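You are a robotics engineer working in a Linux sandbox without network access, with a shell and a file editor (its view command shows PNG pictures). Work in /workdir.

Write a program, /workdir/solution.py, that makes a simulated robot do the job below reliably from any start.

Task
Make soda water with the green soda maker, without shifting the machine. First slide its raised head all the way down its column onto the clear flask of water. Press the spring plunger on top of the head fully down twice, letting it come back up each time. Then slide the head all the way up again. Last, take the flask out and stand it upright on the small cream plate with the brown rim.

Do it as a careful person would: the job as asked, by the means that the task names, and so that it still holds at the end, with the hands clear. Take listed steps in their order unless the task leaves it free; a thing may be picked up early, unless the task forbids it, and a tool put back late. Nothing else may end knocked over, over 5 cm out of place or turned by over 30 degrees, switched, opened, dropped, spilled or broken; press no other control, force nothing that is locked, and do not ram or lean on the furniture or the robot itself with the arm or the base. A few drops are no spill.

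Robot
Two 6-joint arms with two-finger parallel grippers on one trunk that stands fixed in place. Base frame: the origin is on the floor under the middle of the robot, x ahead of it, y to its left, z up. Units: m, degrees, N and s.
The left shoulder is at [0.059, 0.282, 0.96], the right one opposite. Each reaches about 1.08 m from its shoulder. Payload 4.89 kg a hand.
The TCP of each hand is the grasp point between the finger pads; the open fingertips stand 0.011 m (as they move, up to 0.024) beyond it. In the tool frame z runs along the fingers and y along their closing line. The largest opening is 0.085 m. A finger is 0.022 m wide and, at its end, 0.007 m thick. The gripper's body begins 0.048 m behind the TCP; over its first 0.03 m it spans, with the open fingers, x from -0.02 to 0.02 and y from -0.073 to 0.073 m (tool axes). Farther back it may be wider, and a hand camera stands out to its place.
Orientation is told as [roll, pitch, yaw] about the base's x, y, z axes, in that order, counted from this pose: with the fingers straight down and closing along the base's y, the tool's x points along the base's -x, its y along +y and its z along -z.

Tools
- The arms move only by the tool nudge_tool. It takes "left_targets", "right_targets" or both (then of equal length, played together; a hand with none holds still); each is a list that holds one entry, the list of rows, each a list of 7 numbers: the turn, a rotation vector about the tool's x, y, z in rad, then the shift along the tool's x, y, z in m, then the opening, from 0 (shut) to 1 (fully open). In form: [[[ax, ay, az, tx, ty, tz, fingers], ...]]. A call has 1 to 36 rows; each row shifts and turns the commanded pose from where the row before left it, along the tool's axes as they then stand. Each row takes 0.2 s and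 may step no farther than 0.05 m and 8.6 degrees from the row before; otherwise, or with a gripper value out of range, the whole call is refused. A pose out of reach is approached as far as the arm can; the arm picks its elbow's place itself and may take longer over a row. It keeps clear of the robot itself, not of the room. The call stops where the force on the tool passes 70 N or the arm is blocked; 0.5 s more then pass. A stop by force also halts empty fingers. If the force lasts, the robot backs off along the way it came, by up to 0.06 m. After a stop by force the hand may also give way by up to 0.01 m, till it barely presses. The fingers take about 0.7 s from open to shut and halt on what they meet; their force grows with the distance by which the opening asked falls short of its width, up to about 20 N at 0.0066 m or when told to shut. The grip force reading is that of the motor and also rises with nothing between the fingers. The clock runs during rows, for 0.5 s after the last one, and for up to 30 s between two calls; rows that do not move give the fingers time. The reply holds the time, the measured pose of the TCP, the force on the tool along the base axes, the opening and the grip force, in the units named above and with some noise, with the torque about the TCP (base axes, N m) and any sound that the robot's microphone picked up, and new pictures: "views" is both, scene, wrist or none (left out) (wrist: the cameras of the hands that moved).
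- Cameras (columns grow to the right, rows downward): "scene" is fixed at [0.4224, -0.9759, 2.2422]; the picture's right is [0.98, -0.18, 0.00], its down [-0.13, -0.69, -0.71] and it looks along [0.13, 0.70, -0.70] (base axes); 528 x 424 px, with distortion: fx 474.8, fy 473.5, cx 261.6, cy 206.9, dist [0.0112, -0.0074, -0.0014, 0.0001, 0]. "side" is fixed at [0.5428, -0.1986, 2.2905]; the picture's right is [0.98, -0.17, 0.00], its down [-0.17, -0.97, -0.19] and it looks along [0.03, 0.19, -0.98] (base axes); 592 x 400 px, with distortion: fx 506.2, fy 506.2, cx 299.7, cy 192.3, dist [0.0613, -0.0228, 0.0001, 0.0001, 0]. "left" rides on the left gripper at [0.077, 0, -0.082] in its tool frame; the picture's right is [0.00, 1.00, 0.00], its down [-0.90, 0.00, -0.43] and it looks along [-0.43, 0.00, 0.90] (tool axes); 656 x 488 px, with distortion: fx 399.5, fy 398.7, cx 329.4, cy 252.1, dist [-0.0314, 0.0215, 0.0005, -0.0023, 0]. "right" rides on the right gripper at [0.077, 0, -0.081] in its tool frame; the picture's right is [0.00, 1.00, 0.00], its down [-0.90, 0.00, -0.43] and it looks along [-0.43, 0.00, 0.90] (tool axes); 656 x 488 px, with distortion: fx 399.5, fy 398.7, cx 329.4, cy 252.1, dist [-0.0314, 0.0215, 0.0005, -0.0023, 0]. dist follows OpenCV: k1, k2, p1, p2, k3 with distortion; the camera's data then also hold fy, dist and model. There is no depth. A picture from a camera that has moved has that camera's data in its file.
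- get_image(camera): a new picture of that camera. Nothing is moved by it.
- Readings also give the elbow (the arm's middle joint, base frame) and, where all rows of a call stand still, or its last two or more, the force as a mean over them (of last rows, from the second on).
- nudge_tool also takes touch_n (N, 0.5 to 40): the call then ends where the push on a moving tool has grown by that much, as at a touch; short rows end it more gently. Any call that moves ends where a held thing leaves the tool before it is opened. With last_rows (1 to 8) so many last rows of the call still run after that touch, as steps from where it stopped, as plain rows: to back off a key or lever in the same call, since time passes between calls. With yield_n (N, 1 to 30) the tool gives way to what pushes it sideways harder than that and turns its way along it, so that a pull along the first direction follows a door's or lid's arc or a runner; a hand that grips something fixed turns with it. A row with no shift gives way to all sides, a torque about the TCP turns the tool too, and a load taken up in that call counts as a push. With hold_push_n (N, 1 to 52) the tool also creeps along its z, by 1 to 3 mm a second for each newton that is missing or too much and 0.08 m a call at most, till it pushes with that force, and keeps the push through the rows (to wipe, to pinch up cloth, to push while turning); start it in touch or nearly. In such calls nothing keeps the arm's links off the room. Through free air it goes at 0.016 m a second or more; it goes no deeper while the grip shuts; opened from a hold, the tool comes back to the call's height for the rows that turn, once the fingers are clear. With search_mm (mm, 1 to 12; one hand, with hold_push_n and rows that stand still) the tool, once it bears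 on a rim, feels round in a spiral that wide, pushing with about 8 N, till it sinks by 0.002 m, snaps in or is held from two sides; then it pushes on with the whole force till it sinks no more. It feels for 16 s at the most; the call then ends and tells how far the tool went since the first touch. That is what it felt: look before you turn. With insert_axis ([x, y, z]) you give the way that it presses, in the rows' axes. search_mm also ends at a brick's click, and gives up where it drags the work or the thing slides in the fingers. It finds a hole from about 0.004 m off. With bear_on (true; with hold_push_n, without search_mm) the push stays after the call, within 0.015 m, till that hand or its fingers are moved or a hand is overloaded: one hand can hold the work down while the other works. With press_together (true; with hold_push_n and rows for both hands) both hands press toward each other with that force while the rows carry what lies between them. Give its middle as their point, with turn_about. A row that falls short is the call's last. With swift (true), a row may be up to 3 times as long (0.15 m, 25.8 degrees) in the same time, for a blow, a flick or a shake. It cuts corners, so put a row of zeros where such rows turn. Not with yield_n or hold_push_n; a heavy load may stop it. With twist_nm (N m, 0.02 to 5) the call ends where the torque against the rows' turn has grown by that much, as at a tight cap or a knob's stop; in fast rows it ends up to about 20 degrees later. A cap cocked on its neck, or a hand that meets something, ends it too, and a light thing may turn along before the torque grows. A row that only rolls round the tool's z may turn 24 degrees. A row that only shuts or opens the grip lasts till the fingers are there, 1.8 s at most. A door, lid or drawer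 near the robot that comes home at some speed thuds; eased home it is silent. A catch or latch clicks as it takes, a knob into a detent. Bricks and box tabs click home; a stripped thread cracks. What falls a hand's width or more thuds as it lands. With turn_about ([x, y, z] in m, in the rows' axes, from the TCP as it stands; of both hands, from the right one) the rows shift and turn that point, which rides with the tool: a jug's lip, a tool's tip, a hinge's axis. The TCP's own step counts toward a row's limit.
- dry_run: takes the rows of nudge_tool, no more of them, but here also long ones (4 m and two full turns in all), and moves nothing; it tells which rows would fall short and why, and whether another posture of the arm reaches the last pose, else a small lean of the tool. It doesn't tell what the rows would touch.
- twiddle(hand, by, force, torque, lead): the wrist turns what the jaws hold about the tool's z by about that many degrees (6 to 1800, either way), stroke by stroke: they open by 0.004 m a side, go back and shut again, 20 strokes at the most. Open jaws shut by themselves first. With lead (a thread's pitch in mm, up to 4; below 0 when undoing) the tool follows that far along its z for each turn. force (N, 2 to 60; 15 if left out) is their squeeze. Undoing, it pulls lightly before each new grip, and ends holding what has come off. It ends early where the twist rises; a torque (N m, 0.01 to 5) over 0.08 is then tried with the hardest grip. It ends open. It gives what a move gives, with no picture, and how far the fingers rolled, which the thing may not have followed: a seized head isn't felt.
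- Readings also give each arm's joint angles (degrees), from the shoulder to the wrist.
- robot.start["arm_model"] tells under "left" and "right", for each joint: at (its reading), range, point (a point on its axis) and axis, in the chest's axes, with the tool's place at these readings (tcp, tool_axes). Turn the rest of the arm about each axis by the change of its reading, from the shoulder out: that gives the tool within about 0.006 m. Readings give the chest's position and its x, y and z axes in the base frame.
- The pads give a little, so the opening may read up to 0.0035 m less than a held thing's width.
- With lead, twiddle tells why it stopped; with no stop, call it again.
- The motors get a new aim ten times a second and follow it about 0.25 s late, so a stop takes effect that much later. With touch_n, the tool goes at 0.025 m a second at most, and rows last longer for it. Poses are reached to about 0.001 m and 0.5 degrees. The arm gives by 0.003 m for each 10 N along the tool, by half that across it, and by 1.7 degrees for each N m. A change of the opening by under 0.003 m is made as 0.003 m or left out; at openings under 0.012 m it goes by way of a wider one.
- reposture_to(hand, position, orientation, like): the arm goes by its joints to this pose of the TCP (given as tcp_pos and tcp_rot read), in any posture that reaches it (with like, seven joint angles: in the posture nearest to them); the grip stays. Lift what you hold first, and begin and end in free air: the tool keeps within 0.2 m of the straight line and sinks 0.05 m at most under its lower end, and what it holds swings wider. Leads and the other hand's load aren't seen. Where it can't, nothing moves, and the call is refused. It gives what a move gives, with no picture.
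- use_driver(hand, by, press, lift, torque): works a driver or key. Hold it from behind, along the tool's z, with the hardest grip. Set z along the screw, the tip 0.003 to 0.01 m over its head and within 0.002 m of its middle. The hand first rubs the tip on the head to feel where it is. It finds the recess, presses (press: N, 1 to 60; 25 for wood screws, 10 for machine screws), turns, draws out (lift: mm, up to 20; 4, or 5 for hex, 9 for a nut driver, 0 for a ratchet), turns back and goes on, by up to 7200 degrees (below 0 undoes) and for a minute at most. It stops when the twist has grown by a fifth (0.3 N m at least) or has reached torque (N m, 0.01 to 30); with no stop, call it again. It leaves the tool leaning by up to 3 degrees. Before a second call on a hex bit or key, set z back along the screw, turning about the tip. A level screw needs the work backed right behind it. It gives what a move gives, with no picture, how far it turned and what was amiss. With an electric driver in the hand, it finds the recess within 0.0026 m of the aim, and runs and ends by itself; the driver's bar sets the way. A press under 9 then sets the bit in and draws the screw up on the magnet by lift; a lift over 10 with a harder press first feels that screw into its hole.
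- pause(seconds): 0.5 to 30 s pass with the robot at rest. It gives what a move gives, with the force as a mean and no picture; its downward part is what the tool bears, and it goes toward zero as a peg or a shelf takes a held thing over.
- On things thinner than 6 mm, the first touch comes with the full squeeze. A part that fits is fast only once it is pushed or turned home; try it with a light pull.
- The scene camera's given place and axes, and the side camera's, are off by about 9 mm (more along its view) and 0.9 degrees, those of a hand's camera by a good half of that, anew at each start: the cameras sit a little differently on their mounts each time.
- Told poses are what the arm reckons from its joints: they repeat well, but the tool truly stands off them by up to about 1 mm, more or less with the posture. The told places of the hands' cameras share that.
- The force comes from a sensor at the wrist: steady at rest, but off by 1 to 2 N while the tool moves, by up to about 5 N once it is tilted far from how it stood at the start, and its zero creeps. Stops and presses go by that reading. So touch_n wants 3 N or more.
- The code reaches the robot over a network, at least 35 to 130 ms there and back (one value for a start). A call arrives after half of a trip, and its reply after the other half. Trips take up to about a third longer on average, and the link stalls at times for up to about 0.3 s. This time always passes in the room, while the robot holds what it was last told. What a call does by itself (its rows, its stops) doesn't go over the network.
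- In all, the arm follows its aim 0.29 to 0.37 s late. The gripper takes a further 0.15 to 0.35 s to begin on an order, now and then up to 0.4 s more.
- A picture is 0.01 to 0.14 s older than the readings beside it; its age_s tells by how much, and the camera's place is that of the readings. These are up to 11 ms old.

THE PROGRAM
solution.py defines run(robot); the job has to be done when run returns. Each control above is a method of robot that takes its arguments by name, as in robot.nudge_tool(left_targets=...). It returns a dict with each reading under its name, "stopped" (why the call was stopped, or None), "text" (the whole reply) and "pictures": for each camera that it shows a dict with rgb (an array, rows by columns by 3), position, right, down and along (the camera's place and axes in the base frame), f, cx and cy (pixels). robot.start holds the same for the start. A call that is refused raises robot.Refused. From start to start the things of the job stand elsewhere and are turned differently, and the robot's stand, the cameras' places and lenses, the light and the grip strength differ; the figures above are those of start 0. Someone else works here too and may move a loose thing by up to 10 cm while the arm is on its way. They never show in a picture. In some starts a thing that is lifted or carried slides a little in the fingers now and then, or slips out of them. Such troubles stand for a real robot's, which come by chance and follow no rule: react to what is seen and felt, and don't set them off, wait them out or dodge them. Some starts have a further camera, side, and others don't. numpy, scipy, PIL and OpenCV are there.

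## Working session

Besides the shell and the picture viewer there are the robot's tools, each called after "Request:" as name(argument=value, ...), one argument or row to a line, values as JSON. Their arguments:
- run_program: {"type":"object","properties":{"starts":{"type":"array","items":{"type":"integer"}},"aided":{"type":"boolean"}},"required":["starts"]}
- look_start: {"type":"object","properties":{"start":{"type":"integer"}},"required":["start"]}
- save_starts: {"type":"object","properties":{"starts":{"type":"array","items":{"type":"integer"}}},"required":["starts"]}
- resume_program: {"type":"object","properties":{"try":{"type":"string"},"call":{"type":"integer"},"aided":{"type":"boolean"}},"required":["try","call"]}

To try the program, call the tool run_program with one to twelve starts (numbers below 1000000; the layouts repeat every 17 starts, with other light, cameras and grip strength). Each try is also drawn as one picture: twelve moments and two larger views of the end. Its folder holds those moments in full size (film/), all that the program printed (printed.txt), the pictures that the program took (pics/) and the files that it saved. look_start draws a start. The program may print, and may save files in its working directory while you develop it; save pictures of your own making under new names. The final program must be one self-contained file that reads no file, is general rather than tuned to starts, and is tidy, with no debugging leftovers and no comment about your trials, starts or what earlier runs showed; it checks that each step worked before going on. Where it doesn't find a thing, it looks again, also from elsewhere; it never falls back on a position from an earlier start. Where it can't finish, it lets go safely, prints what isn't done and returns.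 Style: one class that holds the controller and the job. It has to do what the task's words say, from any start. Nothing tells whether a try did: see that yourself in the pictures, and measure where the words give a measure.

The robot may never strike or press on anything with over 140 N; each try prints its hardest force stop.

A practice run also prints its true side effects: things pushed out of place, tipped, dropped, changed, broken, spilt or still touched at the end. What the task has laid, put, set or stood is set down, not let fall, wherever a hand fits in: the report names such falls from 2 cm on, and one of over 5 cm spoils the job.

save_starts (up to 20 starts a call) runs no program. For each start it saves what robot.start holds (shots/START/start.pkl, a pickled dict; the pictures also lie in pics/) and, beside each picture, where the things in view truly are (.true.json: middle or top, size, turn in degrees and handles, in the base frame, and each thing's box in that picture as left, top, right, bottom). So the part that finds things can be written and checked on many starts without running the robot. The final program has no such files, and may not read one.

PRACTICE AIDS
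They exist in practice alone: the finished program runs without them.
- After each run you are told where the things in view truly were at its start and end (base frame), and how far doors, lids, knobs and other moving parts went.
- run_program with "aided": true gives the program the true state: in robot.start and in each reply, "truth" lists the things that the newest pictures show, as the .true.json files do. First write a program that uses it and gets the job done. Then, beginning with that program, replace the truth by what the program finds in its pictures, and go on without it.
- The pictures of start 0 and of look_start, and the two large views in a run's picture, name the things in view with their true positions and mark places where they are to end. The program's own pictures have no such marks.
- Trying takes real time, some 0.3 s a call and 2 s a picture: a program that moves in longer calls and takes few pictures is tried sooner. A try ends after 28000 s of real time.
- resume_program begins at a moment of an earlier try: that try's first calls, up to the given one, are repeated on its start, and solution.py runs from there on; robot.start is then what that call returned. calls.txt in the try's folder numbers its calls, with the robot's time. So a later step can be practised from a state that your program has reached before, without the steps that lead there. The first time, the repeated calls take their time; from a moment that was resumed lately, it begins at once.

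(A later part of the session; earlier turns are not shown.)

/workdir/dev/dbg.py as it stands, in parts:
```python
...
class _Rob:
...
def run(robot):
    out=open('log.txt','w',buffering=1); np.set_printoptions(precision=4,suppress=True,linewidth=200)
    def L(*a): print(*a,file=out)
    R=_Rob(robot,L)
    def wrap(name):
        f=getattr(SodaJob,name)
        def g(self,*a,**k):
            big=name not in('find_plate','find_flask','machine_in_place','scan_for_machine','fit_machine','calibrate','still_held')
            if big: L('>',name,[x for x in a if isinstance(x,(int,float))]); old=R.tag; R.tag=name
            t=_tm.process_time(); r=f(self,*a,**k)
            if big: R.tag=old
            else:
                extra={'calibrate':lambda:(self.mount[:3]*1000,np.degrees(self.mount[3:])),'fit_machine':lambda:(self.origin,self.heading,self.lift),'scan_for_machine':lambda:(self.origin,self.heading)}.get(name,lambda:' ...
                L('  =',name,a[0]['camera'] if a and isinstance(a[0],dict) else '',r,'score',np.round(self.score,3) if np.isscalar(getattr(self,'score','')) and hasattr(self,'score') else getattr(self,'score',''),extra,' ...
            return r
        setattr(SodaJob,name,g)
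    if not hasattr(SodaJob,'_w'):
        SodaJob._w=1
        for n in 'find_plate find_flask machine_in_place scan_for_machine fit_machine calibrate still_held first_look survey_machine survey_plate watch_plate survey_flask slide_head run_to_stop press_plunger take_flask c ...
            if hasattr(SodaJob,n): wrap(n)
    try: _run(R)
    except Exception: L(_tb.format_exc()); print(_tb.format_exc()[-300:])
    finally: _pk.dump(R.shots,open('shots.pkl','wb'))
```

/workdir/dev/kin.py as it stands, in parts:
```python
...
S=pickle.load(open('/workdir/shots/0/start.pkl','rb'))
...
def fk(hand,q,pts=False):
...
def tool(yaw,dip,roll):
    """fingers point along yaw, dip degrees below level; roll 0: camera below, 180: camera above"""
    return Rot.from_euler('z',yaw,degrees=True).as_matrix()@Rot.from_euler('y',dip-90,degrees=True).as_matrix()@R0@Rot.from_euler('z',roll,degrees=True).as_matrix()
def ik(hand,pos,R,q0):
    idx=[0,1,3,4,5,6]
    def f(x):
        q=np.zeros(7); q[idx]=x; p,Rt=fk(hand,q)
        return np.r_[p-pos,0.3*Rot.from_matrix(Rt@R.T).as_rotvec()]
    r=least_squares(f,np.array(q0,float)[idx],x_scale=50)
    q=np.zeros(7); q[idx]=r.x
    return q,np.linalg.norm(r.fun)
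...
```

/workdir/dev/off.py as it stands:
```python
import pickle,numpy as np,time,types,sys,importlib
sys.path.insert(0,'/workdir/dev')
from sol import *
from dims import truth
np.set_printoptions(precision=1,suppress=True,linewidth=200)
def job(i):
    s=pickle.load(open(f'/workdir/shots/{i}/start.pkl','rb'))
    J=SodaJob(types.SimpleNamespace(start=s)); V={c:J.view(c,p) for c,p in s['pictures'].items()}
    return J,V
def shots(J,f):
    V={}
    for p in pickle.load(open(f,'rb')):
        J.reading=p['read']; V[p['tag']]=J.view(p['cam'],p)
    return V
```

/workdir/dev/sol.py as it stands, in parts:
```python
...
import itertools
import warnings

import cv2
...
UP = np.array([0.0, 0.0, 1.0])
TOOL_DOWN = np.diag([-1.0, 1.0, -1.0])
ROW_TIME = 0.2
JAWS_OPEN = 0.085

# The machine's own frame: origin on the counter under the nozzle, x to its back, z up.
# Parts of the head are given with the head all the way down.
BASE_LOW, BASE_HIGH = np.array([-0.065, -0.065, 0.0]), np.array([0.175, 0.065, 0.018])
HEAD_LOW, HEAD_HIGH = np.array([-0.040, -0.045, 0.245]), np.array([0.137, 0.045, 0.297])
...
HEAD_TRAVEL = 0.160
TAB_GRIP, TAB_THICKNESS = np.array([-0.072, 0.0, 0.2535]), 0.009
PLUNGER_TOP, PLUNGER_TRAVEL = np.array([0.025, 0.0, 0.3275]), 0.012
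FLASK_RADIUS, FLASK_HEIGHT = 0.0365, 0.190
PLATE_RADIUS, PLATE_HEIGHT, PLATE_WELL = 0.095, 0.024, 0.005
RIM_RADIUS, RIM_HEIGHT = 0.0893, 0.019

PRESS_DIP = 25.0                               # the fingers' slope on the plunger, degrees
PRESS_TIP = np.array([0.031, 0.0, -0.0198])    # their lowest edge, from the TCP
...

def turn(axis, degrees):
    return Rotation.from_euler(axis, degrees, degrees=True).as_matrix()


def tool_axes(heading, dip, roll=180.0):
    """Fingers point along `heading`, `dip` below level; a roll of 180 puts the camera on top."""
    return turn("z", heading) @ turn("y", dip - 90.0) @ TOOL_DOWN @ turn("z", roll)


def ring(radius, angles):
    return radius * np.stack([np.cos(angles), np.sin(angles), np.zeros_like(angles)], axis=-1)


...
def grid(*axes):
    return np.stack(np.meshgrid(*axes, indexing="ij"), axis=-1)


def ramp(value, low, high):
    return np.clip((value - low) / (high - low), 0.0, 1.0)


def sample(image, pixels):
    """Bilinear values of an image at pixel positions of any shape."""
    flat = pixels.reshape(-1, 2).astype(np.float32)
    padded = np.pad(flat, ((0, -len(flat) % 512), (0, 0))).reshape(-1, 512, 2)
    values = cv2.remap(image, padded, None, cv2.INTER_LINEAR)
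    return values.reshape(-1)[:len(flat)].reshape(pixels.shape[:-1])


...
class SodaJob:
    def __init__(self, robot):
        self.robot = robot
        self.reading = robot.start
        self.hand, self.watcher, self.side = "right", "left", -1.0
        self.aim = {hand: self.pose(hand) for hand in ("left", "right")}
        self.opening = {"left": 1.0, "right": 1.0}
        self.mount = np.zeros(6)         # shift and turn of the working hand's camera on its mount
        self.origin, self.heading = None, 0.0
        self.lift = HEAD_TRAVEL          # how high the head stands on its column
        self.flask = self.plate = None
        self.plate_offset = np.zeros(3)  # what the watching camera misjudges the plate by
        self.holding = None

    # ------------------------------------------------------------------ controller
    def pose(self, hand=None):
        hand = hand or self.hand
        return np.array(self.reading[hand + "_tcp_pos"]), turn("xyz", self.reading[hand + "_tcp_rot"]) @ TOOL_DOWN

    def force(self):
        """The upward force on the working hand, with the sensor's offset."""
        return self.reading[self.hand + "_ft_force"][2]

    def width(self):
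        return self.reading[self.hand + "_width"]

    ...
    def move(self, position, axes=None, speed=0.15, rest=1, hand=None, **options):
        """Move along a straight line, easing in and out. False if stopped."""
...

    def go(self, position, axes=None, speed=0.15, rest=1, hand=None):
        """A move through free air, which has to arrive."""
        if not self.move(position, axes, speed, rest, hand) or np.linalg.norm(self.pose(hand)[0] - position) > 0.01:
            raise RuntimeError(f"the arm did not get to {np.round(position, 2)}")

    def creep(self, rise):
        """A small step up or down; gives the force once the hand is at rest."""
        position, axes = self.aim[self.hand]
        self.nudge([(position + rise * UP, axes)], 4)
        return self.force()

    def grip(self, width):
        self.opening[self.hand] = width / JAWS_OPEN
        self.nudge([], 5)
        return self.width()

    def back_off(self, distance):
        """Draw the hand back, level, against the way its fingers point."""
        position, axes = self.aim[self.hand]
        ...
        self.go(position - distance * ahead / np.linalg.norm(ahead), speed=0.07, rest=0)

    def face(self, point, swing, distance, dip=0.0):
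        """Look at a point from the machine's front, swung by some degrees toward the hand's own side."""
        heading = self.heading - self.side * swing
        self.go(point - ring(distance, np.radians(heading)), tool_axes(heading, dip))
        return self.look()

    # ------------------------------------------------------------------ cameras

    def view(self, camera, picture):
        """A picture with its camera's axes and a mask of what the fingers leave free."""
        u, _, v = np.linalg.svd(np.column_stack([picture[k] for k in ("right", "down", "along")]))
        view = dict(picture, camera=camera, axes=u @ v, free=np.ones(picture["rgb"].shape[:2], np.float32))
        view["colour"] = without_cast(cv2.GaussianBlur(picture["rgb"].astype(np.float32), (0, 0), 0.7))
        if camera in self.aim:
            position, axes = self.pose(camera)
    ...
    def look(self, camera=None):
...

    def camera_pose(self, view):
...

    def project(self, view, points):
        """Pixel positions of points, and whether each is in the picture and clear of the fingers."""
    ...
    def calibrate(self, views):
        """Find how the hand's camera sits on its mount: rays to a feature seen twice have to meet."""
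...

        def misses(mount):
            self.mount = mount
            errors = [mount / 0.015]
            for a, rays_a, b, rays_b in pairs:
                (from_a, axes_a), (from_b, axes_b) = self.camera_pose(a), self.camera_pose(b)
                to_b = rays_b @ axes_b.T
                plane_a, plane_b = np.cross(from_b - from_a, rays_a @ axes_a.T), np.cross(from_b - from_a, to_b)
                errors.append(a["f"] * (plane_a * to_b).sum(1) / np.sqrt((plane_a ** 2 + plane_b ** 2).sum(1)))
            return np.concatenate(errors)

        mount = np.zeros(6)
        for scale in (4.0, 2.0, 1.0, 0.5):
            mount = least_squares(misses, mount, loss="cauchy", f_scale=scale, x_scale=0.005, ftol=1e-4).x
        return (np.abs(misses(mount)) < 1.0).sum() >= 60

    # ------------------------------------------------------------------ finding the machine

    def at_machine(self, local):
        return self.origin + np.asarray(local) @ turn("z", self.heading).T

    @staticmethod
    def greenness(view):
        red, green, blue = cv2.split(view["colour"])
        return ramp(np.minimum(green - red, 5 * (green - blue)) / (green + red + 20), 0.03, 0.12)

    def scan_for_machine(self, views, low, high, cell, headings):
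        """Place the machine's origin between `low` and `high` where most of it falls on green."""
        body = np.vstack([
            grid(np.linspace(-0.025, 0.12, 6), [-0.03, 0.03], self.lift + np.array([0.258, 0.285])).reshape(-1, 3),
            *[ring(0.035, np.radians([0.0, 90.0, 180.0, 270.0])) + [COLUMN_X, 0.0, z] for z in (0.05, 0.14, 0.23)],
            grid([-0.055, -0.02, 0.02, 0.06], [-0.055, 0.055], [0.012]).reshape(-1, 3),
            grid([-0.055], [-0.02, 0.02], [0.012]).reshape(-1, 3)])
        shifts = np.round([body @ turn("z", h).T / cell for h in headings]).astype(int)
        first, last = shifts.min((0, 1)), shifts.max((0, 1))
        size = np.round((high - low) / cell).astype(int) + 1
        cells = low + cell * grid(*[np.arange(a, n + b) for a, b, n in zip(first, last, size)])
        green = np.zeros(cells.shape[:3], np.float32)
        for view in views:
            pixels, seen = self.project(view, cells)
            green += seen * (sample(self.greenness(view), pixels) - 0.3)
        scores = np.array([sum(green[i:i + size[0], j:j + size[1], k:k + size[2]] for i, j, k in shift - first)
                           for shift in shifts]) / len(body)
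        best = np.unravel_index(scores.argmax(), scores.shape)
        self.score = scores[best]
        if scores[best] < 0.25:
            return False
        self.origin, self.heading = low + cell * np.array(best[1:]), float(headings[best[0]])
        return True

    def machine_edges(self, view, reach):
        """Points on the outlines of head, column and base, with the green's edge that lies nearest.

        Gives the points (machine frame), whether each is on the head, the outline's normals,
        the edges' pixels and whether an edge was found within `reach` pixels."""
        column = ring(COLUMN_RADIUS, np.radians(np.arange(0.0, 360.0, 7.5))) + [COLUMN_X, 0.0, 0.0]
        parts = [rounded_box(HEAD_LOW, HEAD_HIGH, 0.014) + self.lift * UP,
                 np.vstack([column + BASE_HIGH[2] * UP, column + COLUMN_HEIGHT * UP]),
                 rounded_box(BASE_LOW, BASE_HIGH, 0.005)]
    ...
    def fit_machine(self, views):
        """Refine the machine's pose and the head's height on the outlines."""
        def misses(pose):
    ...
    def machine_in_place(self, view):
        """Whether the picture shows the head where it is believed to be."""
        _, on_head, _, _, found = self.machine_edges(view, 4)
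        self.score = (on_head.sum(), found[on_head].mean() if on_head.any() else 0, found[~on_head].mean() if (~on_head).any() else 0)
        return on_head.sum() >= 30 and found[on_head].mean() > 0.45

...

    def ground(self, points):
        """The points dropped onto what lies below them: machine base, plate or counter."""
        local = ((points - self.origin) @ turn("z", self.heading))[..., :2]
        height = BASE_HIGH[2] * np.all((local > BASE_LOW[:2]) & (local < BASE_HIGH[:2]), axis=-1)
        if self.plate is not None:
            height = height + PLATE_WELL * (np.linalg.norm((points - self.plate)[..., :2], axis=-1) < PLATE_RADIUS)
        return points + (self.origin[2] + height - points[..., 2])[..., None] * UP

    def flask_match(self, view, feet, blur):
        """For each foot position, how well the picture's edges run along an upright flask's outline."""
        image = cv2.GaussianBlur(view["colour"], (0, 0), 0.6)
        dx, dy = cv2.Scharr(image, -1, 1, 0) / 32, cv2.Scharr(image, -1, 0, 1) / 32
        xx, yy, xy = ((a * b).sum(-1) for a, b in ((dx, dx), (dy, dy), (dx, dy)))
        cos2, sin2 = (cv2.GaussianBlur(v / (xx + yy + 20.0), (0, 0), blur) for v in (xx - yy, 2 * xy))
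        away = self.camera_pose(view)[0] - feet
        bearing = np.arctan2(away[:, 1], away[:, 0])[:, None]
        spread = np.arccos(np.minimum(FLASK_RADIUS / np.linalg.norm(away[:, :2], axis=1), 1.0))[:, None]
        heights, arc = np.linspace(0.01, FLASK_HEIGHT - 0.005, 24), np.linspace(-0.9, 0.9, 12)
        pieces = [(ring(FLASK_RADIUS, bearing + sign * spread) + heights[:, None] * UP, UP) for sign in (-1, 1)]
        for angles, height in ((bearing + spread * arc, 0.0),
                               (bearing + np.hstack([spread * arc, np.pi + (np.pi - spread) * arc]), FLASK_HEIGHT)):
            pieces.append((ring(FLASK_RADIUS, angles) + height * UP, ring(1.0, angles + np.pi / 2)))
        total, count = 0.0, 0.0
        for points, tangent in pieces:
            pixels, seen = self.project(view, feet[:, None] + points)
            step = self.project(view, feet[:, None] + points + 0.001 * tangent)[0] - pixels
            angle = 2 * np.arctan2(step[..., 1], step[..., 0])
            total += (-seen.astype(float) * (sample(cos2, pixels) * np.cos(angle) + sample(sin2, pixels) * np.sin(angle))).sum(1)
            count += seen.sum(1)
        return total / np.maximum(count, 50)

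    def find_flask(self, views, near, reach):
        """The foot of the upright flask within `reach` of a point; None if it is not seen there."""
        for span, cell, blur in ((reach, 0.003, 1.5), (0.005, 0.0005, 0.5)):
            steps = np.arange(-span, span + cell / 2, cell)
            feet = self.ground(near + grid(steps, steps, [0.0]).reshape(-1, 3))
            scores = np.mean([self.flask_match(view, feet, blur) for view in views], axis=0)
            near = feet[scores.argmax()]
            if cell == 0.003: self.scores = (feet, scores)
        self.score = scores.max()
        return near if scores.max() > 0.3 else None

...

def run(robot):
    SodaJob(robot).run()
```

```bash
cd /workdir/dev && cp sol.py sol_v1.py && python - <<'E'
s=open('sol.py').read()
def rep(a,b):
    global s
    assert s.count(a)==1,(s.count(a),a)
    s=s.replace(a,b)
def between(a,b,new):
    global s
    i=s.index(a); j=s.index(b,i) if b else len(s)
    s=s[:i]+new+s[j:]

between('PRESS_DIP = 25.0','\n\ndef turn(','''PRESS_DIP = 10.0                               # the fingers' slope on the plunger, degrees
PRESS_TIP = np.array([0.030, 0.0, -0.015])     # the plunger's top, from the TCP, at first touch
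FLASK_DIP = 5.0                                # the fingers' slope on the flask
FLASK_GRIP = np.array([-0.004, 0.0, 0.112])    # the TCP, from the middle of the flask's foot
CARRY_LOW = BASE_HIGH[2] + 0.010               # the carried flask's foot under the nozzle ...
CARRY_HIGH = PLATE_HEIGHT + 0.012              # ... and elsewhere
NOZZLE_CLEAR = 0.06                            # this far sideways the flask is clear of the nozzle
''')
rep('TAB_GRIP, TAB_THICKNESS = np.array([-0.072,','TAB_GRIP, TAB_THICKNESS = np.array([-0.075,')
rep('ROW_TIME = 0.2\n','ROW_TIME = 0.2\n')
rep('''        self.plate_offset = np.zeros(3)  # what the watching camera misjudges the plate by
        self.holding = None
''','''        self.plate_offsets = {}          # what each watching camera misjudges the plate by
        self.holding = None
''')
between('    def go(self','    def creep(','''    def go(self, position, axes=None, speed=0.15, rest=1, hand=None):
        """A move through free air, which has to arrive."""
        hand = hand or self.hand
        for tolerance in (0.003, 0.008):
            if not self.move(position, axes, speed, rest, hand):
                break
            miss = np.linalg.norm(self.pose(hand)[0] - position)
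            if miss > 0.003:
                self.aim[hand] = self.pose(hand)
            if miss < tolerance:
                return
        raise RuntimeError(f"the arm did not get to {np.round(position, 2)}")

''')
between('        def misses(mount):','    # ------------------------------------------------------------------ finding the machine','''        def misses(mount):
            self.mount = mount
            errors = [np.zeros(0)]
            for a, rays_a, b, rays_b in pairs:
                (from_a, axes_a), (from_b, axes_b) = self.camera_pose(a), self.camera_pose(b)
                to_b = rays_b @ axes_b.T
                plane_a, plane_b = np.cross(from_b - from_a, rays_a @ axes_a.T), np.cross(from_b - from_a, to_b)
                errors.append(a["f"] * (plane_a * to_b).sum(1) / np.sqrt((plane_a ** 2 + plane_b ** 2).sum(1)))
            return np.concatenate(errors)

        def costs(mount):
            errors = misses(mount)[likely] / scale
            return np.r_[np.sign(errors) * np.sqrt(np.log1p(errors ** 2)), mount / MOUNT_PLAY]

        mount = np.zeros(6)
        for scale in (4.0, 2.0, 1.0, 0.5):
            likely = np.abs(misses(mount)) < 4.0 * scale
            mount = least_squares(costs, mount, x_scale=MOUNT_PLAY, ftol=1e-4).x
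        self.score = (np.abs(misses(mount)) < 1.0).sum()  # dbg
        return (np.abs(misses(mount)) < 1.0).sum() >= 60

''')
rep('JAWS_OPEN = 0.085\n','JAWS_OPEN = 0.085\nMOUNT_PLAY = np.repeat([0.006, 0.009], 3)      # how far a hand\'s camera may sit off its told pose, m and rad\n')
rep('''        return self.origin + np.asarray(local) @ turn("z", self.heading).T
''','''        return self.origin + np.asarray(local) @ turn("z", self.heading).T

    def in_machine(self, points):
        return (points - self.origin) @ turn("z", self.heading)

    def seat(self):
        return self.at_machine(BASE_HIGH[2] * UP)
''')
rep("        self.score = scores[best]\n        if scores[best] < 0.25:","        self.score = scores[best]  # dbg\n        if scores[best] < 0.25:")
rep('''    def machine_edges(self''','''    def scan_for_head(self, views):
        """Place the head at the height where most of it falls on green."""
        lifts = np.linspace(0.0, HEAD_TRAVEL, 33)
        head = grid(*np.linspace(HEAD_LOW + 0.006, HEAD_HIGH - 0.006, 5).T).reshape(-1, 3)
        scores = np.zeros(len(lifts))
        for view in views:
            pixels, seen = self.project(view, self.at_machine(head + lifts[:, None, None] * UP))
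            scores += (seen * (sample(self.greenness(view), pixels) - 0.3)).sum(1)
        self.lift = lifts[scores.argmax()]

    def machine_edges(self''')
between('        self.score = (on_head.sum()','    def ground(','''        self.score = (int(on_head.sum()), round(float(found[on_head].mean()), 2) if on_head.any() else 0)  # dbg
        return on_head.sum() >= 30 and found[on_head].mean() > 0.3

    # ------------------------------------------------------------------ finding plate and flask

    def find_plate(self, view):
        """The middle of the plate, on the counter: a thin brown ring round a pale disc. None if unseen."""
        cell = 0.002
        cells = self.origin + grid(np.arange(-0.3, 0.4, cell), np.arange(-0.65, 0.65, cell), [RIM_HEIGHT])[:, :, 0]
        pixels, seen = self.project(view, cells)
        red, green, blue = (sample(channel, pixels) for channel in cv2.split(view["colour"]))
        top_view = np.dstack([(red - blue) / (red + blue + 20), np.log(green + 10), seen]).astype(np.float32)

        def beside(offset):
            shift = np.float32([[1, 0, -offset[1] / cell], [0, 1, -offset[0] / cell]])
            return cv2.split(cv2.warpAffine(top_view, shift, seen.shape[::-1]))

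        total, count = 0.0, 0.0
        for way in ring(1.0, np.radians(np.arange(0.0, 360.0, 10.0))):
            brown, light, shown = zip(*[beside((RIM_RADIUS + step) * way) for step in (-0.011, 0.0, 0.011)])
            browner = np.maximum(brown[1] - np.maximum(brown[0], brown[2]), 0.0)
            total += shown[0] * shown[2] * browner / (browner + 0.05) * ramp(light[0] - light[1], 0.03, 0.15)
            count += shown[0] * shown[2]
        scores = cv2.GaussianBlur(total / np.maximum(count, 18), (0, 0), 0.7)
        best = np.unravel_index(scores.argmax(), scores.shape)
        self.score = scores[best]  # dbg
        return cells[best] - RIM_HEIGHT * UP if scores[best] > 0.32 else None

''')
rep('''local = ((points - self.origin) @ turn("z", self.heading))[..., :2]''','''local = self.in_machine(points)[..., :2]''')
between("            if cell == 0.003: self.scores","def run(robot):",'''        self.score = scores.max()  # dbg
        return near if scores.max() > 0.3 else None

    def flask_at(self, view, foot):
        found = self.find_flask([view], foot, 0.012)
        return found is not None and np.linalg.norm(found - foot) < 0.006

    def flask_in_hand(self):
        """The TCP from the held flask's foot, as the hand's camera sees it; None if it does not."""
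        shifts = grid(np.arange(-0.015, 0.0151, 0.001), [0.0], np.arange(-0.01, 0.05, 0.0005)).reshape(-1, 3)
        offsets = (FLASK_GRIP + shifts) @ turn("z", self.heading).T
        scores = self.flask_match(self.look(), self.pose()[0] - offsets, 1.0)
        self.score = scores.max()  # dbg
        return offsets[scores.argmax()] if scores.max() > 0.25 else None

    # ------------------------------------------------------------------ looking round

    def first_look(self):
        """Find machine and plate roughly. Gives the views taken."""
        views = [self.view(camera, picture) for camera, picture in self.robot.start["pictures"].items()]
        for swing in (None, 20.0, -15.0):
            if swing is not None:
                for hand, side in (("left", 1.0), ("right", -1.0)):
                    self.go(np.array([0.44, 0.26 * side, 1.3]), tool_axes(-side * swing, 60.0, 0.0), hand=hand)
                views += [self.look(camera) for camera in self.robot.start["pictures"]]
            if self.scan_for_machine(views, np.array([0.5, -0.4, 0.7]), np.array([1.0, 0.4, 1.1]),
                                     0.0125, np.arange(-45, 46, 15)):
                for view in sorted(views, key=lambda view: np.linalg.norm(view["position"] - self.origin)):
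                    self.plate = self.find_plate(view)
                    if self.plate is not None:
                        return views
        raise RuntimeError("the soda maker and the plate were not both found")

    def post_hands(self):
        """The hand on the plate's side turns its camera up; the other one watches from out of the way."""
        if self.plate[1] > self.origin[1]:
            self.hand, self.watcher, self.side = "left", "right", 1.0
        post = self.origin + [-0.21, -0.26 * self.side, 0.38]
        sight = self.plate - post
        self.go(post, tool_axes(np.degrees(np.arctan2(sight[1], sight[0])), 58.0, 0.0), hand=self.watcher)
        angles = Rotation.from_matrix(tool_axes(-45.0 * self.side, 15.0) @ TOOL_DOWN).as_euler("xyz", degrees=True)
        self.reading = self.robot.reposture_to(hand=self.hand, position=[0.42, 0.05 * self.side, 1.3],
                                               orientation=angles.tolist(), like=CAMERA_UP_JOINTS)
        self.aim[self.hand] = self.pose()
        if self.reading["stopped"]:
            raise RuntimeError("the arm could not turn its camera up")

    def survey_machine(self, views=()):
        """Measure the machine and the height of its head from close by."""
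        self.opening[self.hand] = 1.0
        for swing, distance in ((35.0, 0.28), (20.0, 0.32), (45.0, 0.30)):
            middle = self.origin + 0.36 * UP
            close = [self.face(middle, swing, distance), self.face(middle, swing / 2, distance - 0.03, 20.0),
                     self.face(middle, 0.0, distance - 0.02), self.face(middle, 0.0, distance - 0.06, upright=False)]
            views = [*views, *close]
            slack = np.array([0.12, 0.12, 0.06])
            if self.calibrate(views) and self.scan_for_machine(close, self.origin - slack, self.origin + slack,
                                                               0.006, self.heading + np.arange(-20, 21, 5)):
                self.scan_for_head(close)
                self.fit_machine(close)
                if sum(self.machine_in_place(view) for view in close) >= 3:
                    return
        raise RuntimeError("the soda maker could not be measured")

    def survey_plate(self):
        """Measure the plate with the working hand, and learn how the other cameras misjudge it."""
        self.opening[self.hand] = 1.0
        for sideways, distance in ((0.0, 0.24), (0.1, 0.29), (-0.1, 0.29)):
            spot = np.array([min(self.plate[0], self.origin[0] + 0.03), self.plate[1] + sideways, self.origin[2] + 0.27])
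            plate = self.find_plate(self.face(spot, 0.0, distance, 20.0))
            if plate is not None:
                self.plate = plate
                for camera in [self.watcher] + [name for name in self.robot.start["pictures"] if name not in self.aim]:
                    watched = self.find_plate(self.look(camera))
                    if watched is not None and np.linalg.norm(watched - plate) < 0.06:
                        self.plate_offsets[camera] = watched - plate
                return
        raise RuntimeError("the plate was not found")

    def plate_moved(self):
        """Look at the plate with the other cameras; if it has been moved, note where to."""
        for camera, offset in self.plate_offsets.items():
            watched = self.find_plate(self.look(camera))
            if watched is not None:
                if np.linalg.norm(watched - offset - self.plate) < 0.012:
                    return False
                self.plate = watched - offset
                return True
        return False

    def survey_flask(self):
        """Find the standing flask from two sides, near where it last was."""
        self.opening[self.hand] = 1.0
        for swing, distance, reach in ((25.0, 0.22, 0.12), (-15.0, 0.26, 0.2), (35.0, 0.26, 0.2)):
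            middle = self.ground(self.flask) + 0.2 * UP
            views = [self.face(middle, s, distance, FLASK_DIP) for s in (swing, 0.0)]
            flask = self.find_flask(views, self.flask, reach)
            if flask is not None:
                self.flask = flask
                return views
        raise RuntimeError("the flask was not found standing")

    def flask_seated(self, view):
        """Whether the flask stands under the nozzle; in doubt it is looked for from two sides."""
        if self.flask_at(view, self.seat()):
            return True
        self.survey_flask()
        return np.linalg.norm(self.flask - self.seat()) < 0.008

    # ------------------------------------------------------------------ head and plunger

    def tab(self):
        return self.at_machine(TAB_GRIP + self.lift * UP)

    def face_tab(self):
        self.opening[self.hand] = 0.5
        return self.face(self.tab(), 0.0, 0.1, upright=False)

    def slide_head(self, way):
        """Pinch the head's tab and slide it to its lower (-1) or upper (+1) stop.

        False, with the machine measured anew, if it did not get there."""
        if self.machine_in_place(self.face_tab()):
            pinched = self.move(self.tab(), speed=0.04, touch_n=5.0) and abs(self.grip(0.0) - TAB_THICKNESS) < 0.004
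            at_stop = pinched and self.run_to_stop(way)
            self.grip(JAWS_OPEN / 2)
            self.back_off(0.1)
            if at_stop and self.machine_in_place(self.look()):
                return True
        self.survey_machine()
        return False

    def run_to_stop(self, way):
        """Slide the pinched head to just short of its stop and feel for that.

        The upper stop is met gently, for a harder pull would tip the machine."""
        goal, height, lift = HEAD_TRAVEL * (way > 0), self.pose()[0][2], self.lift
        end = self.aim[self.hand][0] + (goal - lift) * UP
        if abs(goal - lift) > 0.01:
            self.creep(0.005 * way)
            self.move(end - 0.004 * way * UP, speed=0.04, rest=0, touch_n=6.0)
        sliding = self.creep(0.0)
        for _ in range(14):
            resistance = way * (sliding - self.creep(0.001 * way))
            self.lift = lift + self.pose()[0][2] - height
            short = way * (goal - self.lift)
            if resistance > (2.0 if way > 0 and short < 0.0015 else 5.0):
                self.creep(-0.0015 * way)
                if abs(short) < 0.005:
                    self.lift = goal
                return abs(short) < 0.005
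        return False

    def lower_head(self):
        """Slide the head down onto the flask, which is first put back if it has been moved."""
        for _ in range(5):
            if not self.flask_seated(self.face_tab()):
                if self.lift < HEAD_TRAVEL - 0.005:
                    self.raise_head()
                self.take_flask()
                self.put_on_seat()
            elif self.slide_head(-1) and self.flask_seated(self.look()):
                return
        raise RuntimeError("the head did not come down on the flask")

    def raise_head(self):
        if not any(self.slide_head(1) for _ in range(3)):
            raise RuntimeError("the head did not get to its upper stop")

    def press_plunger(self):
        """Press the plunger down to its stop with the shut fingers, and let it come up again."""
        for _ in range(3):
            top = self.at_machine(PLUNGER_TOP - PRESS_TIP)
            self.opening[self.hand] = 0.0
            if self.machine_in_place(self.face(top + 0.03 * UP, 0.0, 0.15, PRESS_DIP)):
                self.go(top + 0.015 * UP, speed=0.1)
                at_stop, springs_back = self.stroke(top)
                self.back_off(0.15)
                if at_stop and not springs_back:
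                    raise RuntimeError("the plunger did not come back up")
                if at_stop:
                    return
            self.survey_machine()
        raise RuntimeError("the plunger did not get to its stop")

    def stroke(self, top):
        """Down from `top` and up again. Tells whether a hard stop was felt, and the spring on the way back."""
        self.go(top + 0.004 * UP, speed=0.03, rest=4)
        free, push, depth, at_stop = self.force(), 0.0, -0.004, False
        while not at_stop and push < 50.0 and depth < PLUNGER_TRAVEL + 0.008 and not self.reading["stopped"]:
            last_push, last_depth = push, depth
            push, depth = self.creep(-0.003) - free, top[2] - self.pose()[0][2]
            at_stop = depth > PLUNGER_TRAVEL - 0.003 and depth - last_depth < 0.0008 and push - last_push > 3.0
        self.move(top - 0.005 * UP, speed=0.02, rest=4)
        springs_back = self.force() - free > 1.0
        self.go(top + 0.015 * UP, speed=0.03, rest=3)
        return at_stop, springs_back

    # ------------------------------------------------------------------ flask

    def take_flask(self):
        """Grip the flask round its middle; it is looked at again up to the moment the fingers shut."""
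        rotation = turn("z", self.heading)
        for _ in range(4):
            views = self.survey_flask()
            for distance in (0.12, 0.06, 0.0):
                self.go(self.flask + rotation @ (FLASK_GRIP - [distance, 0.0, 0.0]), tool_axes(self.heading, FLASK_DIP),
                        speed=0.04 + distance / 2, rest=1 if distance else 4)
                views.append(self.look())
                if not self.flask_at(views[-1], self.flask):
                    break
                refined = self.find_flask(views, self.flask, 0.003)
                self.flask = self.flask if refined is None else refined
            else:
                empty = self.force()
                if abs(self.grip(0.0) - 2 * FLASK_RADIUS) < 0.004:
                    self.holding = {"offset": rotation @ FLASK_GRIP, "seen": self.flask_in_hand(), "empty": empty}
                    return
                self.grip(JAWS_OPEN)
            self.back_off(0.12 - distance)
        raise RuntimeError("the flask could not be gripped")

    def foot(self):
        return self.pose()[0] - self.holding["offset"]

    def still_held(self):
        """Whether the flask is in the fingers; notes how far it has slid in them."""
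        if abs(self.width() - 2 * FLASK_RADIUS) > 0.004:
            return False
        seen = self.flask_in_hand()
        if seen is not None:
            if self.holding["seen"] is not None:
                self.holding["offset"] = self.holding["offset"] + seen - self.holding["seen"]
            self.holding["seen"] = seen
        return True

    def carry(self, foot):
        """Bring the flask's foot to a point, the height first, in short guarded stretches. False if it slipped out."""
        for _ in range(16):
            way = foot - self.foot()
            if abs(way[2]) > 0.003:
                self.move(self.pose()[0] + way[2] * UP, speed=0.02, rest=0)
            elif np.linalg.norm(way[:2]) > 0.002:
                self.move(self.pose()[0] + way * min(1.0, 0.06 / np.linalg.norm(way)), speed=0.03, rest=0, touch_n=3.5)
            else:
                return True
            if not self.still_held():
                return False
        raise RuntimeError("something is in the flask's way")

    def carry_over(self, goal):
        """Carry the flask to just above a place. It passes the nozzle low and sideways."""
        here, there = self.in_machine(self.foot()), self.in_machine(goal)
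        gates = np.clip([here[1], there[1]], -NOZZLE_CLEAR, NOZZLE_CLEAR)
        heights = [CARRY_HIGH if abs(end[1]) > NOZZLE_CLEAR else CARRY_LOW for end in (here, there)]
        route = [[there[0], there[1], heights[1]]]
        if gates[0] != gates[1]:
            route = [[0.0, gates[0], heights[0]], [0.0, gates[1], CARRY_LOW]] + route
        return all(self.carry(self.at_machine(point)) for point in route)

    def set_down(self):
        """Lower the flask until its weight is borne. False if that is not on the level ground expected."""
        ground = self.ground(self.foot())
        self.move(self.pose()[0] + ground - self.foot() + 0.003 * UP, speed=0.015, rest=0, touch_n=3.0)
        borne = any(self.creep(-0.0012) > self.holding["empty"] - 1.0 for _ in range(20))
        return not self.still_held() or borne and self.foot()[2] < ground[2] + 0.004

    def let_go(self):
        self.flask = self.ground(self.foot())
        self.grip(JAWS_OPEN)
        self.holding = None
        self.back_off(0.13)

    def put_on_seat(self):
        if self.carry_over(self.seat()):
            self.set_down()
        self.let_go()

    def put_on_plate(self):
        """Set the held flask down in the plate's middle; if it finds no level footing, it goes back on its seat."""
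        for _ in range(4):
            if not self.carry_over(self.plate):
                return self.let_go()
            if not self.plate_moved():
                level = self.set_down()
                if not self.plate_moved():
                    return self.let_go() if level else self.put_on_seat()
        return self.put_on_seat()

    def serve_flask(self):
        """Stand the flask on the plate, and see that it stands in its middle."""
        self.survey_plate()
        for _ in range(5):
            self.take_flask()
            self.put_on_plate()
            self.survey_flask()
            self.survey_plate()
            if np.linalg.norm((self.flask - self.plate)[:2]) < 0.02:
                return
        raise RuntimeError("the flask does not stand on the plate")

    # ------------------------------------------------------------------ the job

    def prepare(self):
        views = self.first_look()
        self.post_hands()
        self.survey_machine([view for view in views if view["camera"] == self.hand])
        self.flask = self.seat()

    def keep_head_up(self):
        if not self.machine_in_place(self.face(self.origin + 0.36 * UP, 20.0, 0.28)):
            self.survey_machine()
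            if self.lift < HEAD_TRAVEL - 0.003:
                self.raise_head()

    def withdraw(self):
        """Leave things safe: a held flask is set down, and the hand comes away open."""
        self.aim[self.hand] = self.pose()
        if self.holding:
            if self.set_down():
                self.let_go()
            else:
                self.put_on_seat()
        elif self.flask is not None:
            self.grip(max(self.width(), JAWS_OPEN / 2))
            self.back_off(0.05)

    def run(self):
        steps = [("finding the soda maker", self.prepare),
                 ("lowering the head", self.lower_head),
                 ("the first press", self.press_plunger),
                 ("the second press", self.press_plunger),
                 ("raising the head", self.raise_head),
                 ("standing the flask on the plate", self.serve_flask),
                 ("seeing that the head is still up", self.keep_head_up)]
        for index, (_, step) in enumerate(steps):
            try:
                step()
            except (RuntimeError, self.robot.Refused) as trouble:
                print(f"Stopped: {trouble}. Not done: {', '.join(name for name, _ in steps[index:])}.")
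                try:
                    self.withdraw()
                except (RuntimeError, self.robot.Refused) as trouble:
                    print(f"The hand could not be drawn clear: {trouble}.")
                return
        print("The soda water is made and stands on the plate.")


''')
between('    def face(self','    # ------------------------------------------------------------------ cameras','''    def face(self, point, swing, distance, dip=0.0, upright=True):
        """Look at a point from the machine's front, swung by some degrees toward the hand's own side.

        The camera is on top of the hand or, if not upright, beside it."""
        heading = self.heading - self.side * swing
        self.go(point - ring(distance, np.radians(heading)),
                tool_axes(heading, dip, 180.0 if upright else 180.0 + 90.0 * self.side))
        return self.look()

''')
rep('import warnings\n','')
rep("MOUNT_PLAY = np.repeat","CAMERA_UP_JOINTS = [18, -14, 0, 91, -29, -64, -7]\nMOUNT_PLAY = np.repeat")
open('sol.py','w').write(s)
d=open('dbg.py').read()
d=d.replace("'calibrate','still_held')","'calibrate','flask_in_hand','scan_for_head')").replace("'find_plate find_flask machine_in_place scan_for_machine fit_machine calibrate still_held first_look survey_machine survey_plate watch_plate survey_flask slide_head run_to_stop press_plunger take_flask carry set_down let_go'","'find_plate find_flask machine_in_place scan_for_machine scan_for_head fit_machine calibrate flask_in_hand first_look survey_machine survey_plate plate_moved survey_flask slide_head run_to_stop press_plunger take_flask carry set_down let_go put_on_seat keep_head_up withdraw'")
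d=d.replace("'scan_for_machine':lambda:(self.origin,self.heading)}","'scan_for_machine':lambda:(self.origin,self.heading),'scan_for_head':lambda:self.lift}")
open('dbg.py','w').write(d)
E
cat > t6.py <<'E'
from off import *
np.set_printoptions(precision=4)
J,V0=job(8)
V=shots(J,'../runs/007_start8/shots.pkl'); L=list(V.values())
for vs in ([V0['right']]+L[:3],L[:3],L[3:6],L[6:9],L[:9],L[:3]+[L[11]],L[:3]+[L[14]],[v for v in L if v['camera']=='right'][:19]):
    t=time.time(); print(J.calibrate(vs),J.score,J.mount[:3]*1000,np.degrees(J.mount[3:]),time.time()-t)
J.origin=np.array([.718,.01,.91]); J.plate=np.array([.744,-.23,.91])
for ix in ([0,1,2],[6,7,8],[10,11],[13]):
    J.scan_for_head([L[i] for i in ix]); print(ix,J.lift)
for i in (2,5,8,9,10,12,13,18,19):
    print(i,J.flask_at(L[i],J.seat()),J.find_flask([L[i]],J.seat(),0.012),J.score)
E
python t6.py; python - <<'E'
import sys; sys.path.insert(0,'/workdir/dev')
from kin import *
np.set_printoptions(precision=1,suppress=True,linewidth=200)
q0=[40.3, 26.9, 0.0, 41.2, -23.7, -125.9, 19.6]
for x0,y0 in ((.768,-.04),(.768,.01),(.668,-.04),(.818,.01)):
  O=np.array([x0,y0,.91])
  for n,p,R in (('press',[-.005,0,.358],tool(0,10,180)),('prepress',[-.155,0,.373],tool(0,10,180)),('tab',[-.075,0,.415],tool(0,0,90)),('sv2',[-.24,-.075,.36],tool(17,20,180)),('sv far',[-.32,0,.36],tool(0,0,180)),('flask',[0,0,.14],tool(0,5,180)),('plate far',[.16,-.3,.14],tool(0,5,180)),('svplate',[-.33,-.3,.27],tool(0,20,180)),('svflask',[-.3,-.42,.2],tool(35,5,180))):
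    q=list(q0); q[6]=-90 if n=='tab' else 0
    q,e=ik('right',O+p,R,q); print(x0,y0,n,q,round(e,4))
E
```

```text
True 106 [ 0.8202 -3.7068 -9.3182] [ 0.076  -0.2252  0.0439] 0.4512143135070801
True 91 [ 0.2678 -1.5417 -9.5298] [ 0.1672 -0.2403  0.0895] 0.26694679260253906
False 55 [ 2.0024 -4.1092 -2.8779] [ 0.1361 -0.5676  0.4567] 0.2735860347747803
True 71 [-2.0283  3.871  -0.078 ] [ 0.4682 -0.3974 -0.1241] 0.2656674385070801
True 1522 [ -0.1106  -0.9158 -10.1885] [ 0.1998 -0.2272  0.1153] 1.057204246520996
True 201 [ 0.5002 -2.5197 -9.7906] [ 0.113  -0.2179  0.0289] 0.33770751953125
True 151 [ 0.058  -1.6365 -7.3855] [ 0.0689 -0.2939  0.009 ] 0.3594186305999756
True 6448 [-0.1407 -1.6171 -9.1782] [ 0.1815 -0.1936  0.0446] 3.511543035507202
[0, 1, 2] 0.155
[6, 7, 8] 0.155
[10, 11] 0.01
[13] 0.16
2 True [0.718 0.009 0.928] 0.7139438562059696
5 True [0.718  0.0095 0.928 ] 0.7206853435270116
8 True [0.719 0.009 0.928] 0.6810397235040032
9 False None 0.2791834279781832
10 True [0.7165 0.0095 0.928 ] 0.717656208131607
12 True [0.716  0.0095 0.928 ] 0.7005024710112178
13 True [0.717  0.0095 0.928 ] 0.33032686961093505
18 True [0.7185 0.008  0.928 ] 0.6917401363029274
19 True [0.7165 0.009  0.928 ] 0.5399574435126542
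0.768 -0.04 press [  26.4   31.4    0.    45.9  -23.7 -115.9    4.9] 0.0
0.768 -0.04 prepress [  34.6   14.6    0.    67.9  -19.6 -124.     6.8] 0.0
0.768 -0.04 tab [  30.    19.5    0.    61.1   -9.5 -120.   -90. ] 0.0
0.768 -0.04 sv2 [ 20.8  -4.6   0.   85.3 -29.3 -93.6   1.3] 0.0
0.768 -0.04 sv far [  49.8   -1.     0.    93.2    2.2 -139.8   -0. ] 0.0
0.768 -0.04 flask [  26.3   33.1    0.    78.6   16.2 -116.2    2.5] 0.0
0.768 -0.04 plate far [ -5.   37.    0.   72.1  14.1 -85.   -0.4] 0.0
0.768 -0.04 svplate [-23.9 -35.5   0.  118.2 -29.  -67.7  -8.6] 0.0
0.768 -0.04 svflask [ -69.3   10.9    0.   139.4 -100.2  -15.2 -161.2] 0.0
0.768 0.01 press [  30.6   38.4    0.    34.6  -28.6 -120.     5.9] 0.0
0.768 0.01 prepress [  39.2   20.8    0.    59.6  -22.4 -128.5    8.1] 0.0
0.768 0.01 tab [  34.4   25.3    0.    52.7  -11.9 -124.4  -90. ] 0.0
0.768 0.01 sv2 [  28.5    0.7    0.    80.2  -29.4 -100.8    4. ] 0.0
0.768 0.01 sv far [  54.1    5.7    0.    86.2    1.9 -144.1   -0. ] 0.0
0.768 0.01 flask [  30.5   37.6    0.    71.2   13.  -120.3    2.9] 0.0
0.768 0.01 plate far [ -0.4  38.2   0.   70.2  13.4 -89.6  -0. ] 0.0
0.768 0.01 svplate [ -96.8  -74.7    0.   140.7 -132.1  -21.1 -109.3] 0.0
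0.768 0.01 svflask [ -64.3    7.6    0.   142.   -92.   -10.5 -152. ] 0.0
0.668 -0.04 press [  31.4   19.3    0.    63.9  -18.5 -120.9    6.1] 0.0
0.668 -0.04 prepress [  42.7    6.6    0.    77.6  -19.3 -131.9    9.1] 0.0
0.668 -0.04 tab [  36.3    9.5    0.    73.8   -6.7 -126.3  -90. ] 0.0
0.668 -0.04 sv2 [  29.4  -13.9    0.    93.   -31.3 -101.6    4.3] 0.0
0.668 -0.04 sv far [  62.6   -4.5    0.    96.5    2.  -152.6   -0. ] 0.0
0.668 -0.04 flask [  31.3   23.8    0.    93.2   21.2 -121.2    3. ] 0.0
0.668 -0.04 plate far [ -5.9  24.3   0.   92.6  21.8 -84.1  -0.5] 0.0
0.668 -0.04 svplate [-28.6 -51.2   0.  121.6 -42.1 -66.9 -10.6] 0.032
0.668 -0.04 svflask [-97.9 -33.4   0.  135.9  19.8  43.2   5.4] 0.0
0.818 0.01 press [  28.3   50.1    0.    13.3  -37.9 -117.9    5.4] 0.0
0.818 0.01 prepress [  35.9   25.8    0.    52.4  -24.1 -125.3    7.2] 0.0
0.818 0.01 tab [  31.7   31.6    0.    43.1  -15.3 -121.7  -90. ] 0.0
0.818 0.01 sv2 [ 25.1   5.7   0.   75.  -29.5 -97.6   2.8] 0.0
0.818 0.01 sv far [  49.     8.3    0.    83.3    1.5 -139.    -0. ] 0.0
0.818 0.01 flask [  28.3   43.     0.    61.9    9.2 -118.1    2.7] 0.0
0.818 0.01 plate far [ -0.3  45.4   0.   57.5   7.9 -89.7  -0. ] 0.0
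0.818 0.01 svplate [ -1.2 -22.1   0.  111.7 -20.4 -88.9  -0.4] 0.0
0.818 0.01 svflask [-53.7   4.8   0.  120.7 -40.2  -5.2 -75.6] 0.0
```

```bash
cd /workdir/dev && python - <<'E'
from kin import *
np.set_printoptions(precision=3,suppress=True,linewidth=200)
m=S['arm_model']['right']
print({k:np.array(v) for k,v in m.items() if k in('point','axis','tcp','at')})
q,e=ik('right',np.array([.6,-.28,1.15]),tool(0,0,180),[0,0,0,90,0,-90,0]); p,R,P=fk('right',q,True); print(q,p,P)
for dip in (5,20):
  print('dip',dip)
  for y in (-.04,-.12,-.2,-.28,-.36,-.44):
    q=np.array([0,10,0,90,0,-90,0.]); out=[]
    for x in np.arange(.6,.3,-.02):
        q,e=ik('right',np.array([x,y,1.11 if dip==5 else 1.18]),tool(0,dip,180),q)
        if e>1e-4 or q[4]<-66 or q[3]>164: break
        last=(x,q.copy())
    print(y,'min x %.2f'%last[0],last[1].round(0))
E
```

```text
{'at': array([ 0.5 , -3.83,  0.  , 80.94, 77.12, 90.01,  0.52]), 'point': array([[ 0.06 , -0.42 ,  0.   ],
       [ 0.059, -0.282,  0.   ],
       [ 0.059, -0.282,  0.   ],
       [ 0.032, -0.413,  0.424],
       [ 0.414, -0.41 ,  0.511],
       [ 0.413, -0.283,  0.511],
       [ 0.513, -0.282,  0.411]]), 'axis': array([[ 0.   ,  0.   ,  1.   ],
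       [-0.009,  1.   ,  0.   ],
       [ 0.   ,  0.   ,  0.   ],
       [-0.009,  1.   ,  0.   ],
       [ 0.009, -1.   ,  0.   ],
       [-1.   , -0.009, -0.   ],
       [ 0.   , -0.   , -1.   ]]), 'tcp': array([ 0.513, -0.282,  0.269])}
[  1.135  -9.406   0.    118.666  19.264 -91.135  -0.001] [ 0.6  -0.28  1.15] [[ 0.06  -0.42   0.96 ]
 [ 0.057 -0.282  0.96 ]
 [ 0.057 -0.282  0.96 ]
 [-0.01  -0.414  1.379]
 [ 0.36  -0.407  1.25 ]
 [ 0.358 -0.28   1.25 ]
 [ 0.458 -0.28   1.15 ]]
dip 5
-0.04 min x 0.32 [  67.    2.    0.  111.   11. -156.   11.]
-0.12 min x 0.32 [  60.  -10.    0.  123.   12. -150.    9.]
-0.2 min x 0.32 [  48.  -26.    0.  133.    9. -137.    5.]
-0.28 min x 0.32 [  11.  -53.    0.  141.   -7. -101.    1.]
-0.36 min x 0.44 [-39. -47.   0. 140.  -3. -51.  -4.]
-0.44 min x 0.44 [-81. -45.   0. 141. -23. -10. -29.]
dip 20
-0.04 min x 0.32 [  65.    4.    0.   92.  -34. -148.   36.]
-0.12 min x 0.32 [  57.   -9.    0.  104.  -29. -142.   28.]
-0.2 min x 0.32 [  45.  -23.    0.  113.  -27. -131.   19.]
-0.28 min x 0.32 [  8. -44.   0. 121. -34. -98.   3.]
-0.36 min x 0.42 [-43. -42.   0. 121. -38. -50. -18.]
-0.44 min x 0.44 [-68. -35.   0. 121. -48. -29. -40.]
```

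```bash
cd /workdir/dev && python - <<'E'
s=open('sol.py').read()
def rep(a,b):
    global s
    assert s.count(a)==1,(s.count(a),a)
    s=s.replace(a,b)
rep('''        self.go(point - ring(distance, np.radians(heading)),
                tool_axes(heading, dip, 180.0 if upright else 180.0 + 90.0 * self.side))
''','''        position = point - ring(distance, np.radians(heading))
        if abs(position[1]) > 0.25:
            position[0] = max(position[0], NEAREST_AHEAD)
        self.go(position, tool_axes(heading, dip, 180.0 if upright else 180.0 + 90.0 * self.side))
''')
rep("MOUNT_PLAY = np.repeat","NEAREST_AHEAD = 0.46                           # a level hand comes no nearer in front of its shoulder\nMOUNT_PLAY = np.repeat")
rep('''        for swing, distance, reach in ((25.0, 0.22, 0.12), (-15.0, 0.26, 0.2), (35.0, 0.26, 0.2)):
            middle = self.ground(self.flask) + 0.2 * UP
            views = [self.face(middle, s, distance, FLASK_DIP) for s in (swing, 0.0)]
''','''        back, aside, _ = self.in_machine(self.flask)
        middle = self.ground(self.flask) + 0.2 * UP
        for swing, distance, reach in ((25.0, 0.22, 0.12), (-15.0, 0.26, 0.2), (35.0, 0.26, 0.2)):
            swings = (-abs(swing) if aside * self.side > 0.12 else swing, 0.0)
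            views = [self.face(middle, s, distance + max(back - 0.05, 0.0), FLASK_DIP) for s in swings]
''')
rep("return total / np.maximum(count, 50)","return total / np.maximum(count, 36)")
rep("return self.face(self.tab(), 0.0, 0.1, upright=False)","return self.face(self.tab(), 0.0, 0.14, upright=False)")
rep('''            pinched = self.move(self.tab()''','''            self.go(self.tab() - ring(0.04, np.radians(self.heading)), speed=0.1)
            pinched = self.move(self.tab()''')
rep('''            self.back_off(0.1)
            if at_stop and''','''            self.back_off(0.14)
            if at_stop and''')
open('sol.py','w').write(s)
E
cat > mk.sh <<'E'
#!/bin/sh
cd /workdir; cat dev/sol.py dev/dbg.py > solution.py; python -c "import ast;ast.parse(open('solution.py').read())"
E
chmod +x mk.sh; ./mk.sh; python -m pyflakes sol.py 2>&1 | head
```

```text
python3.13: No module named pyflakes
```

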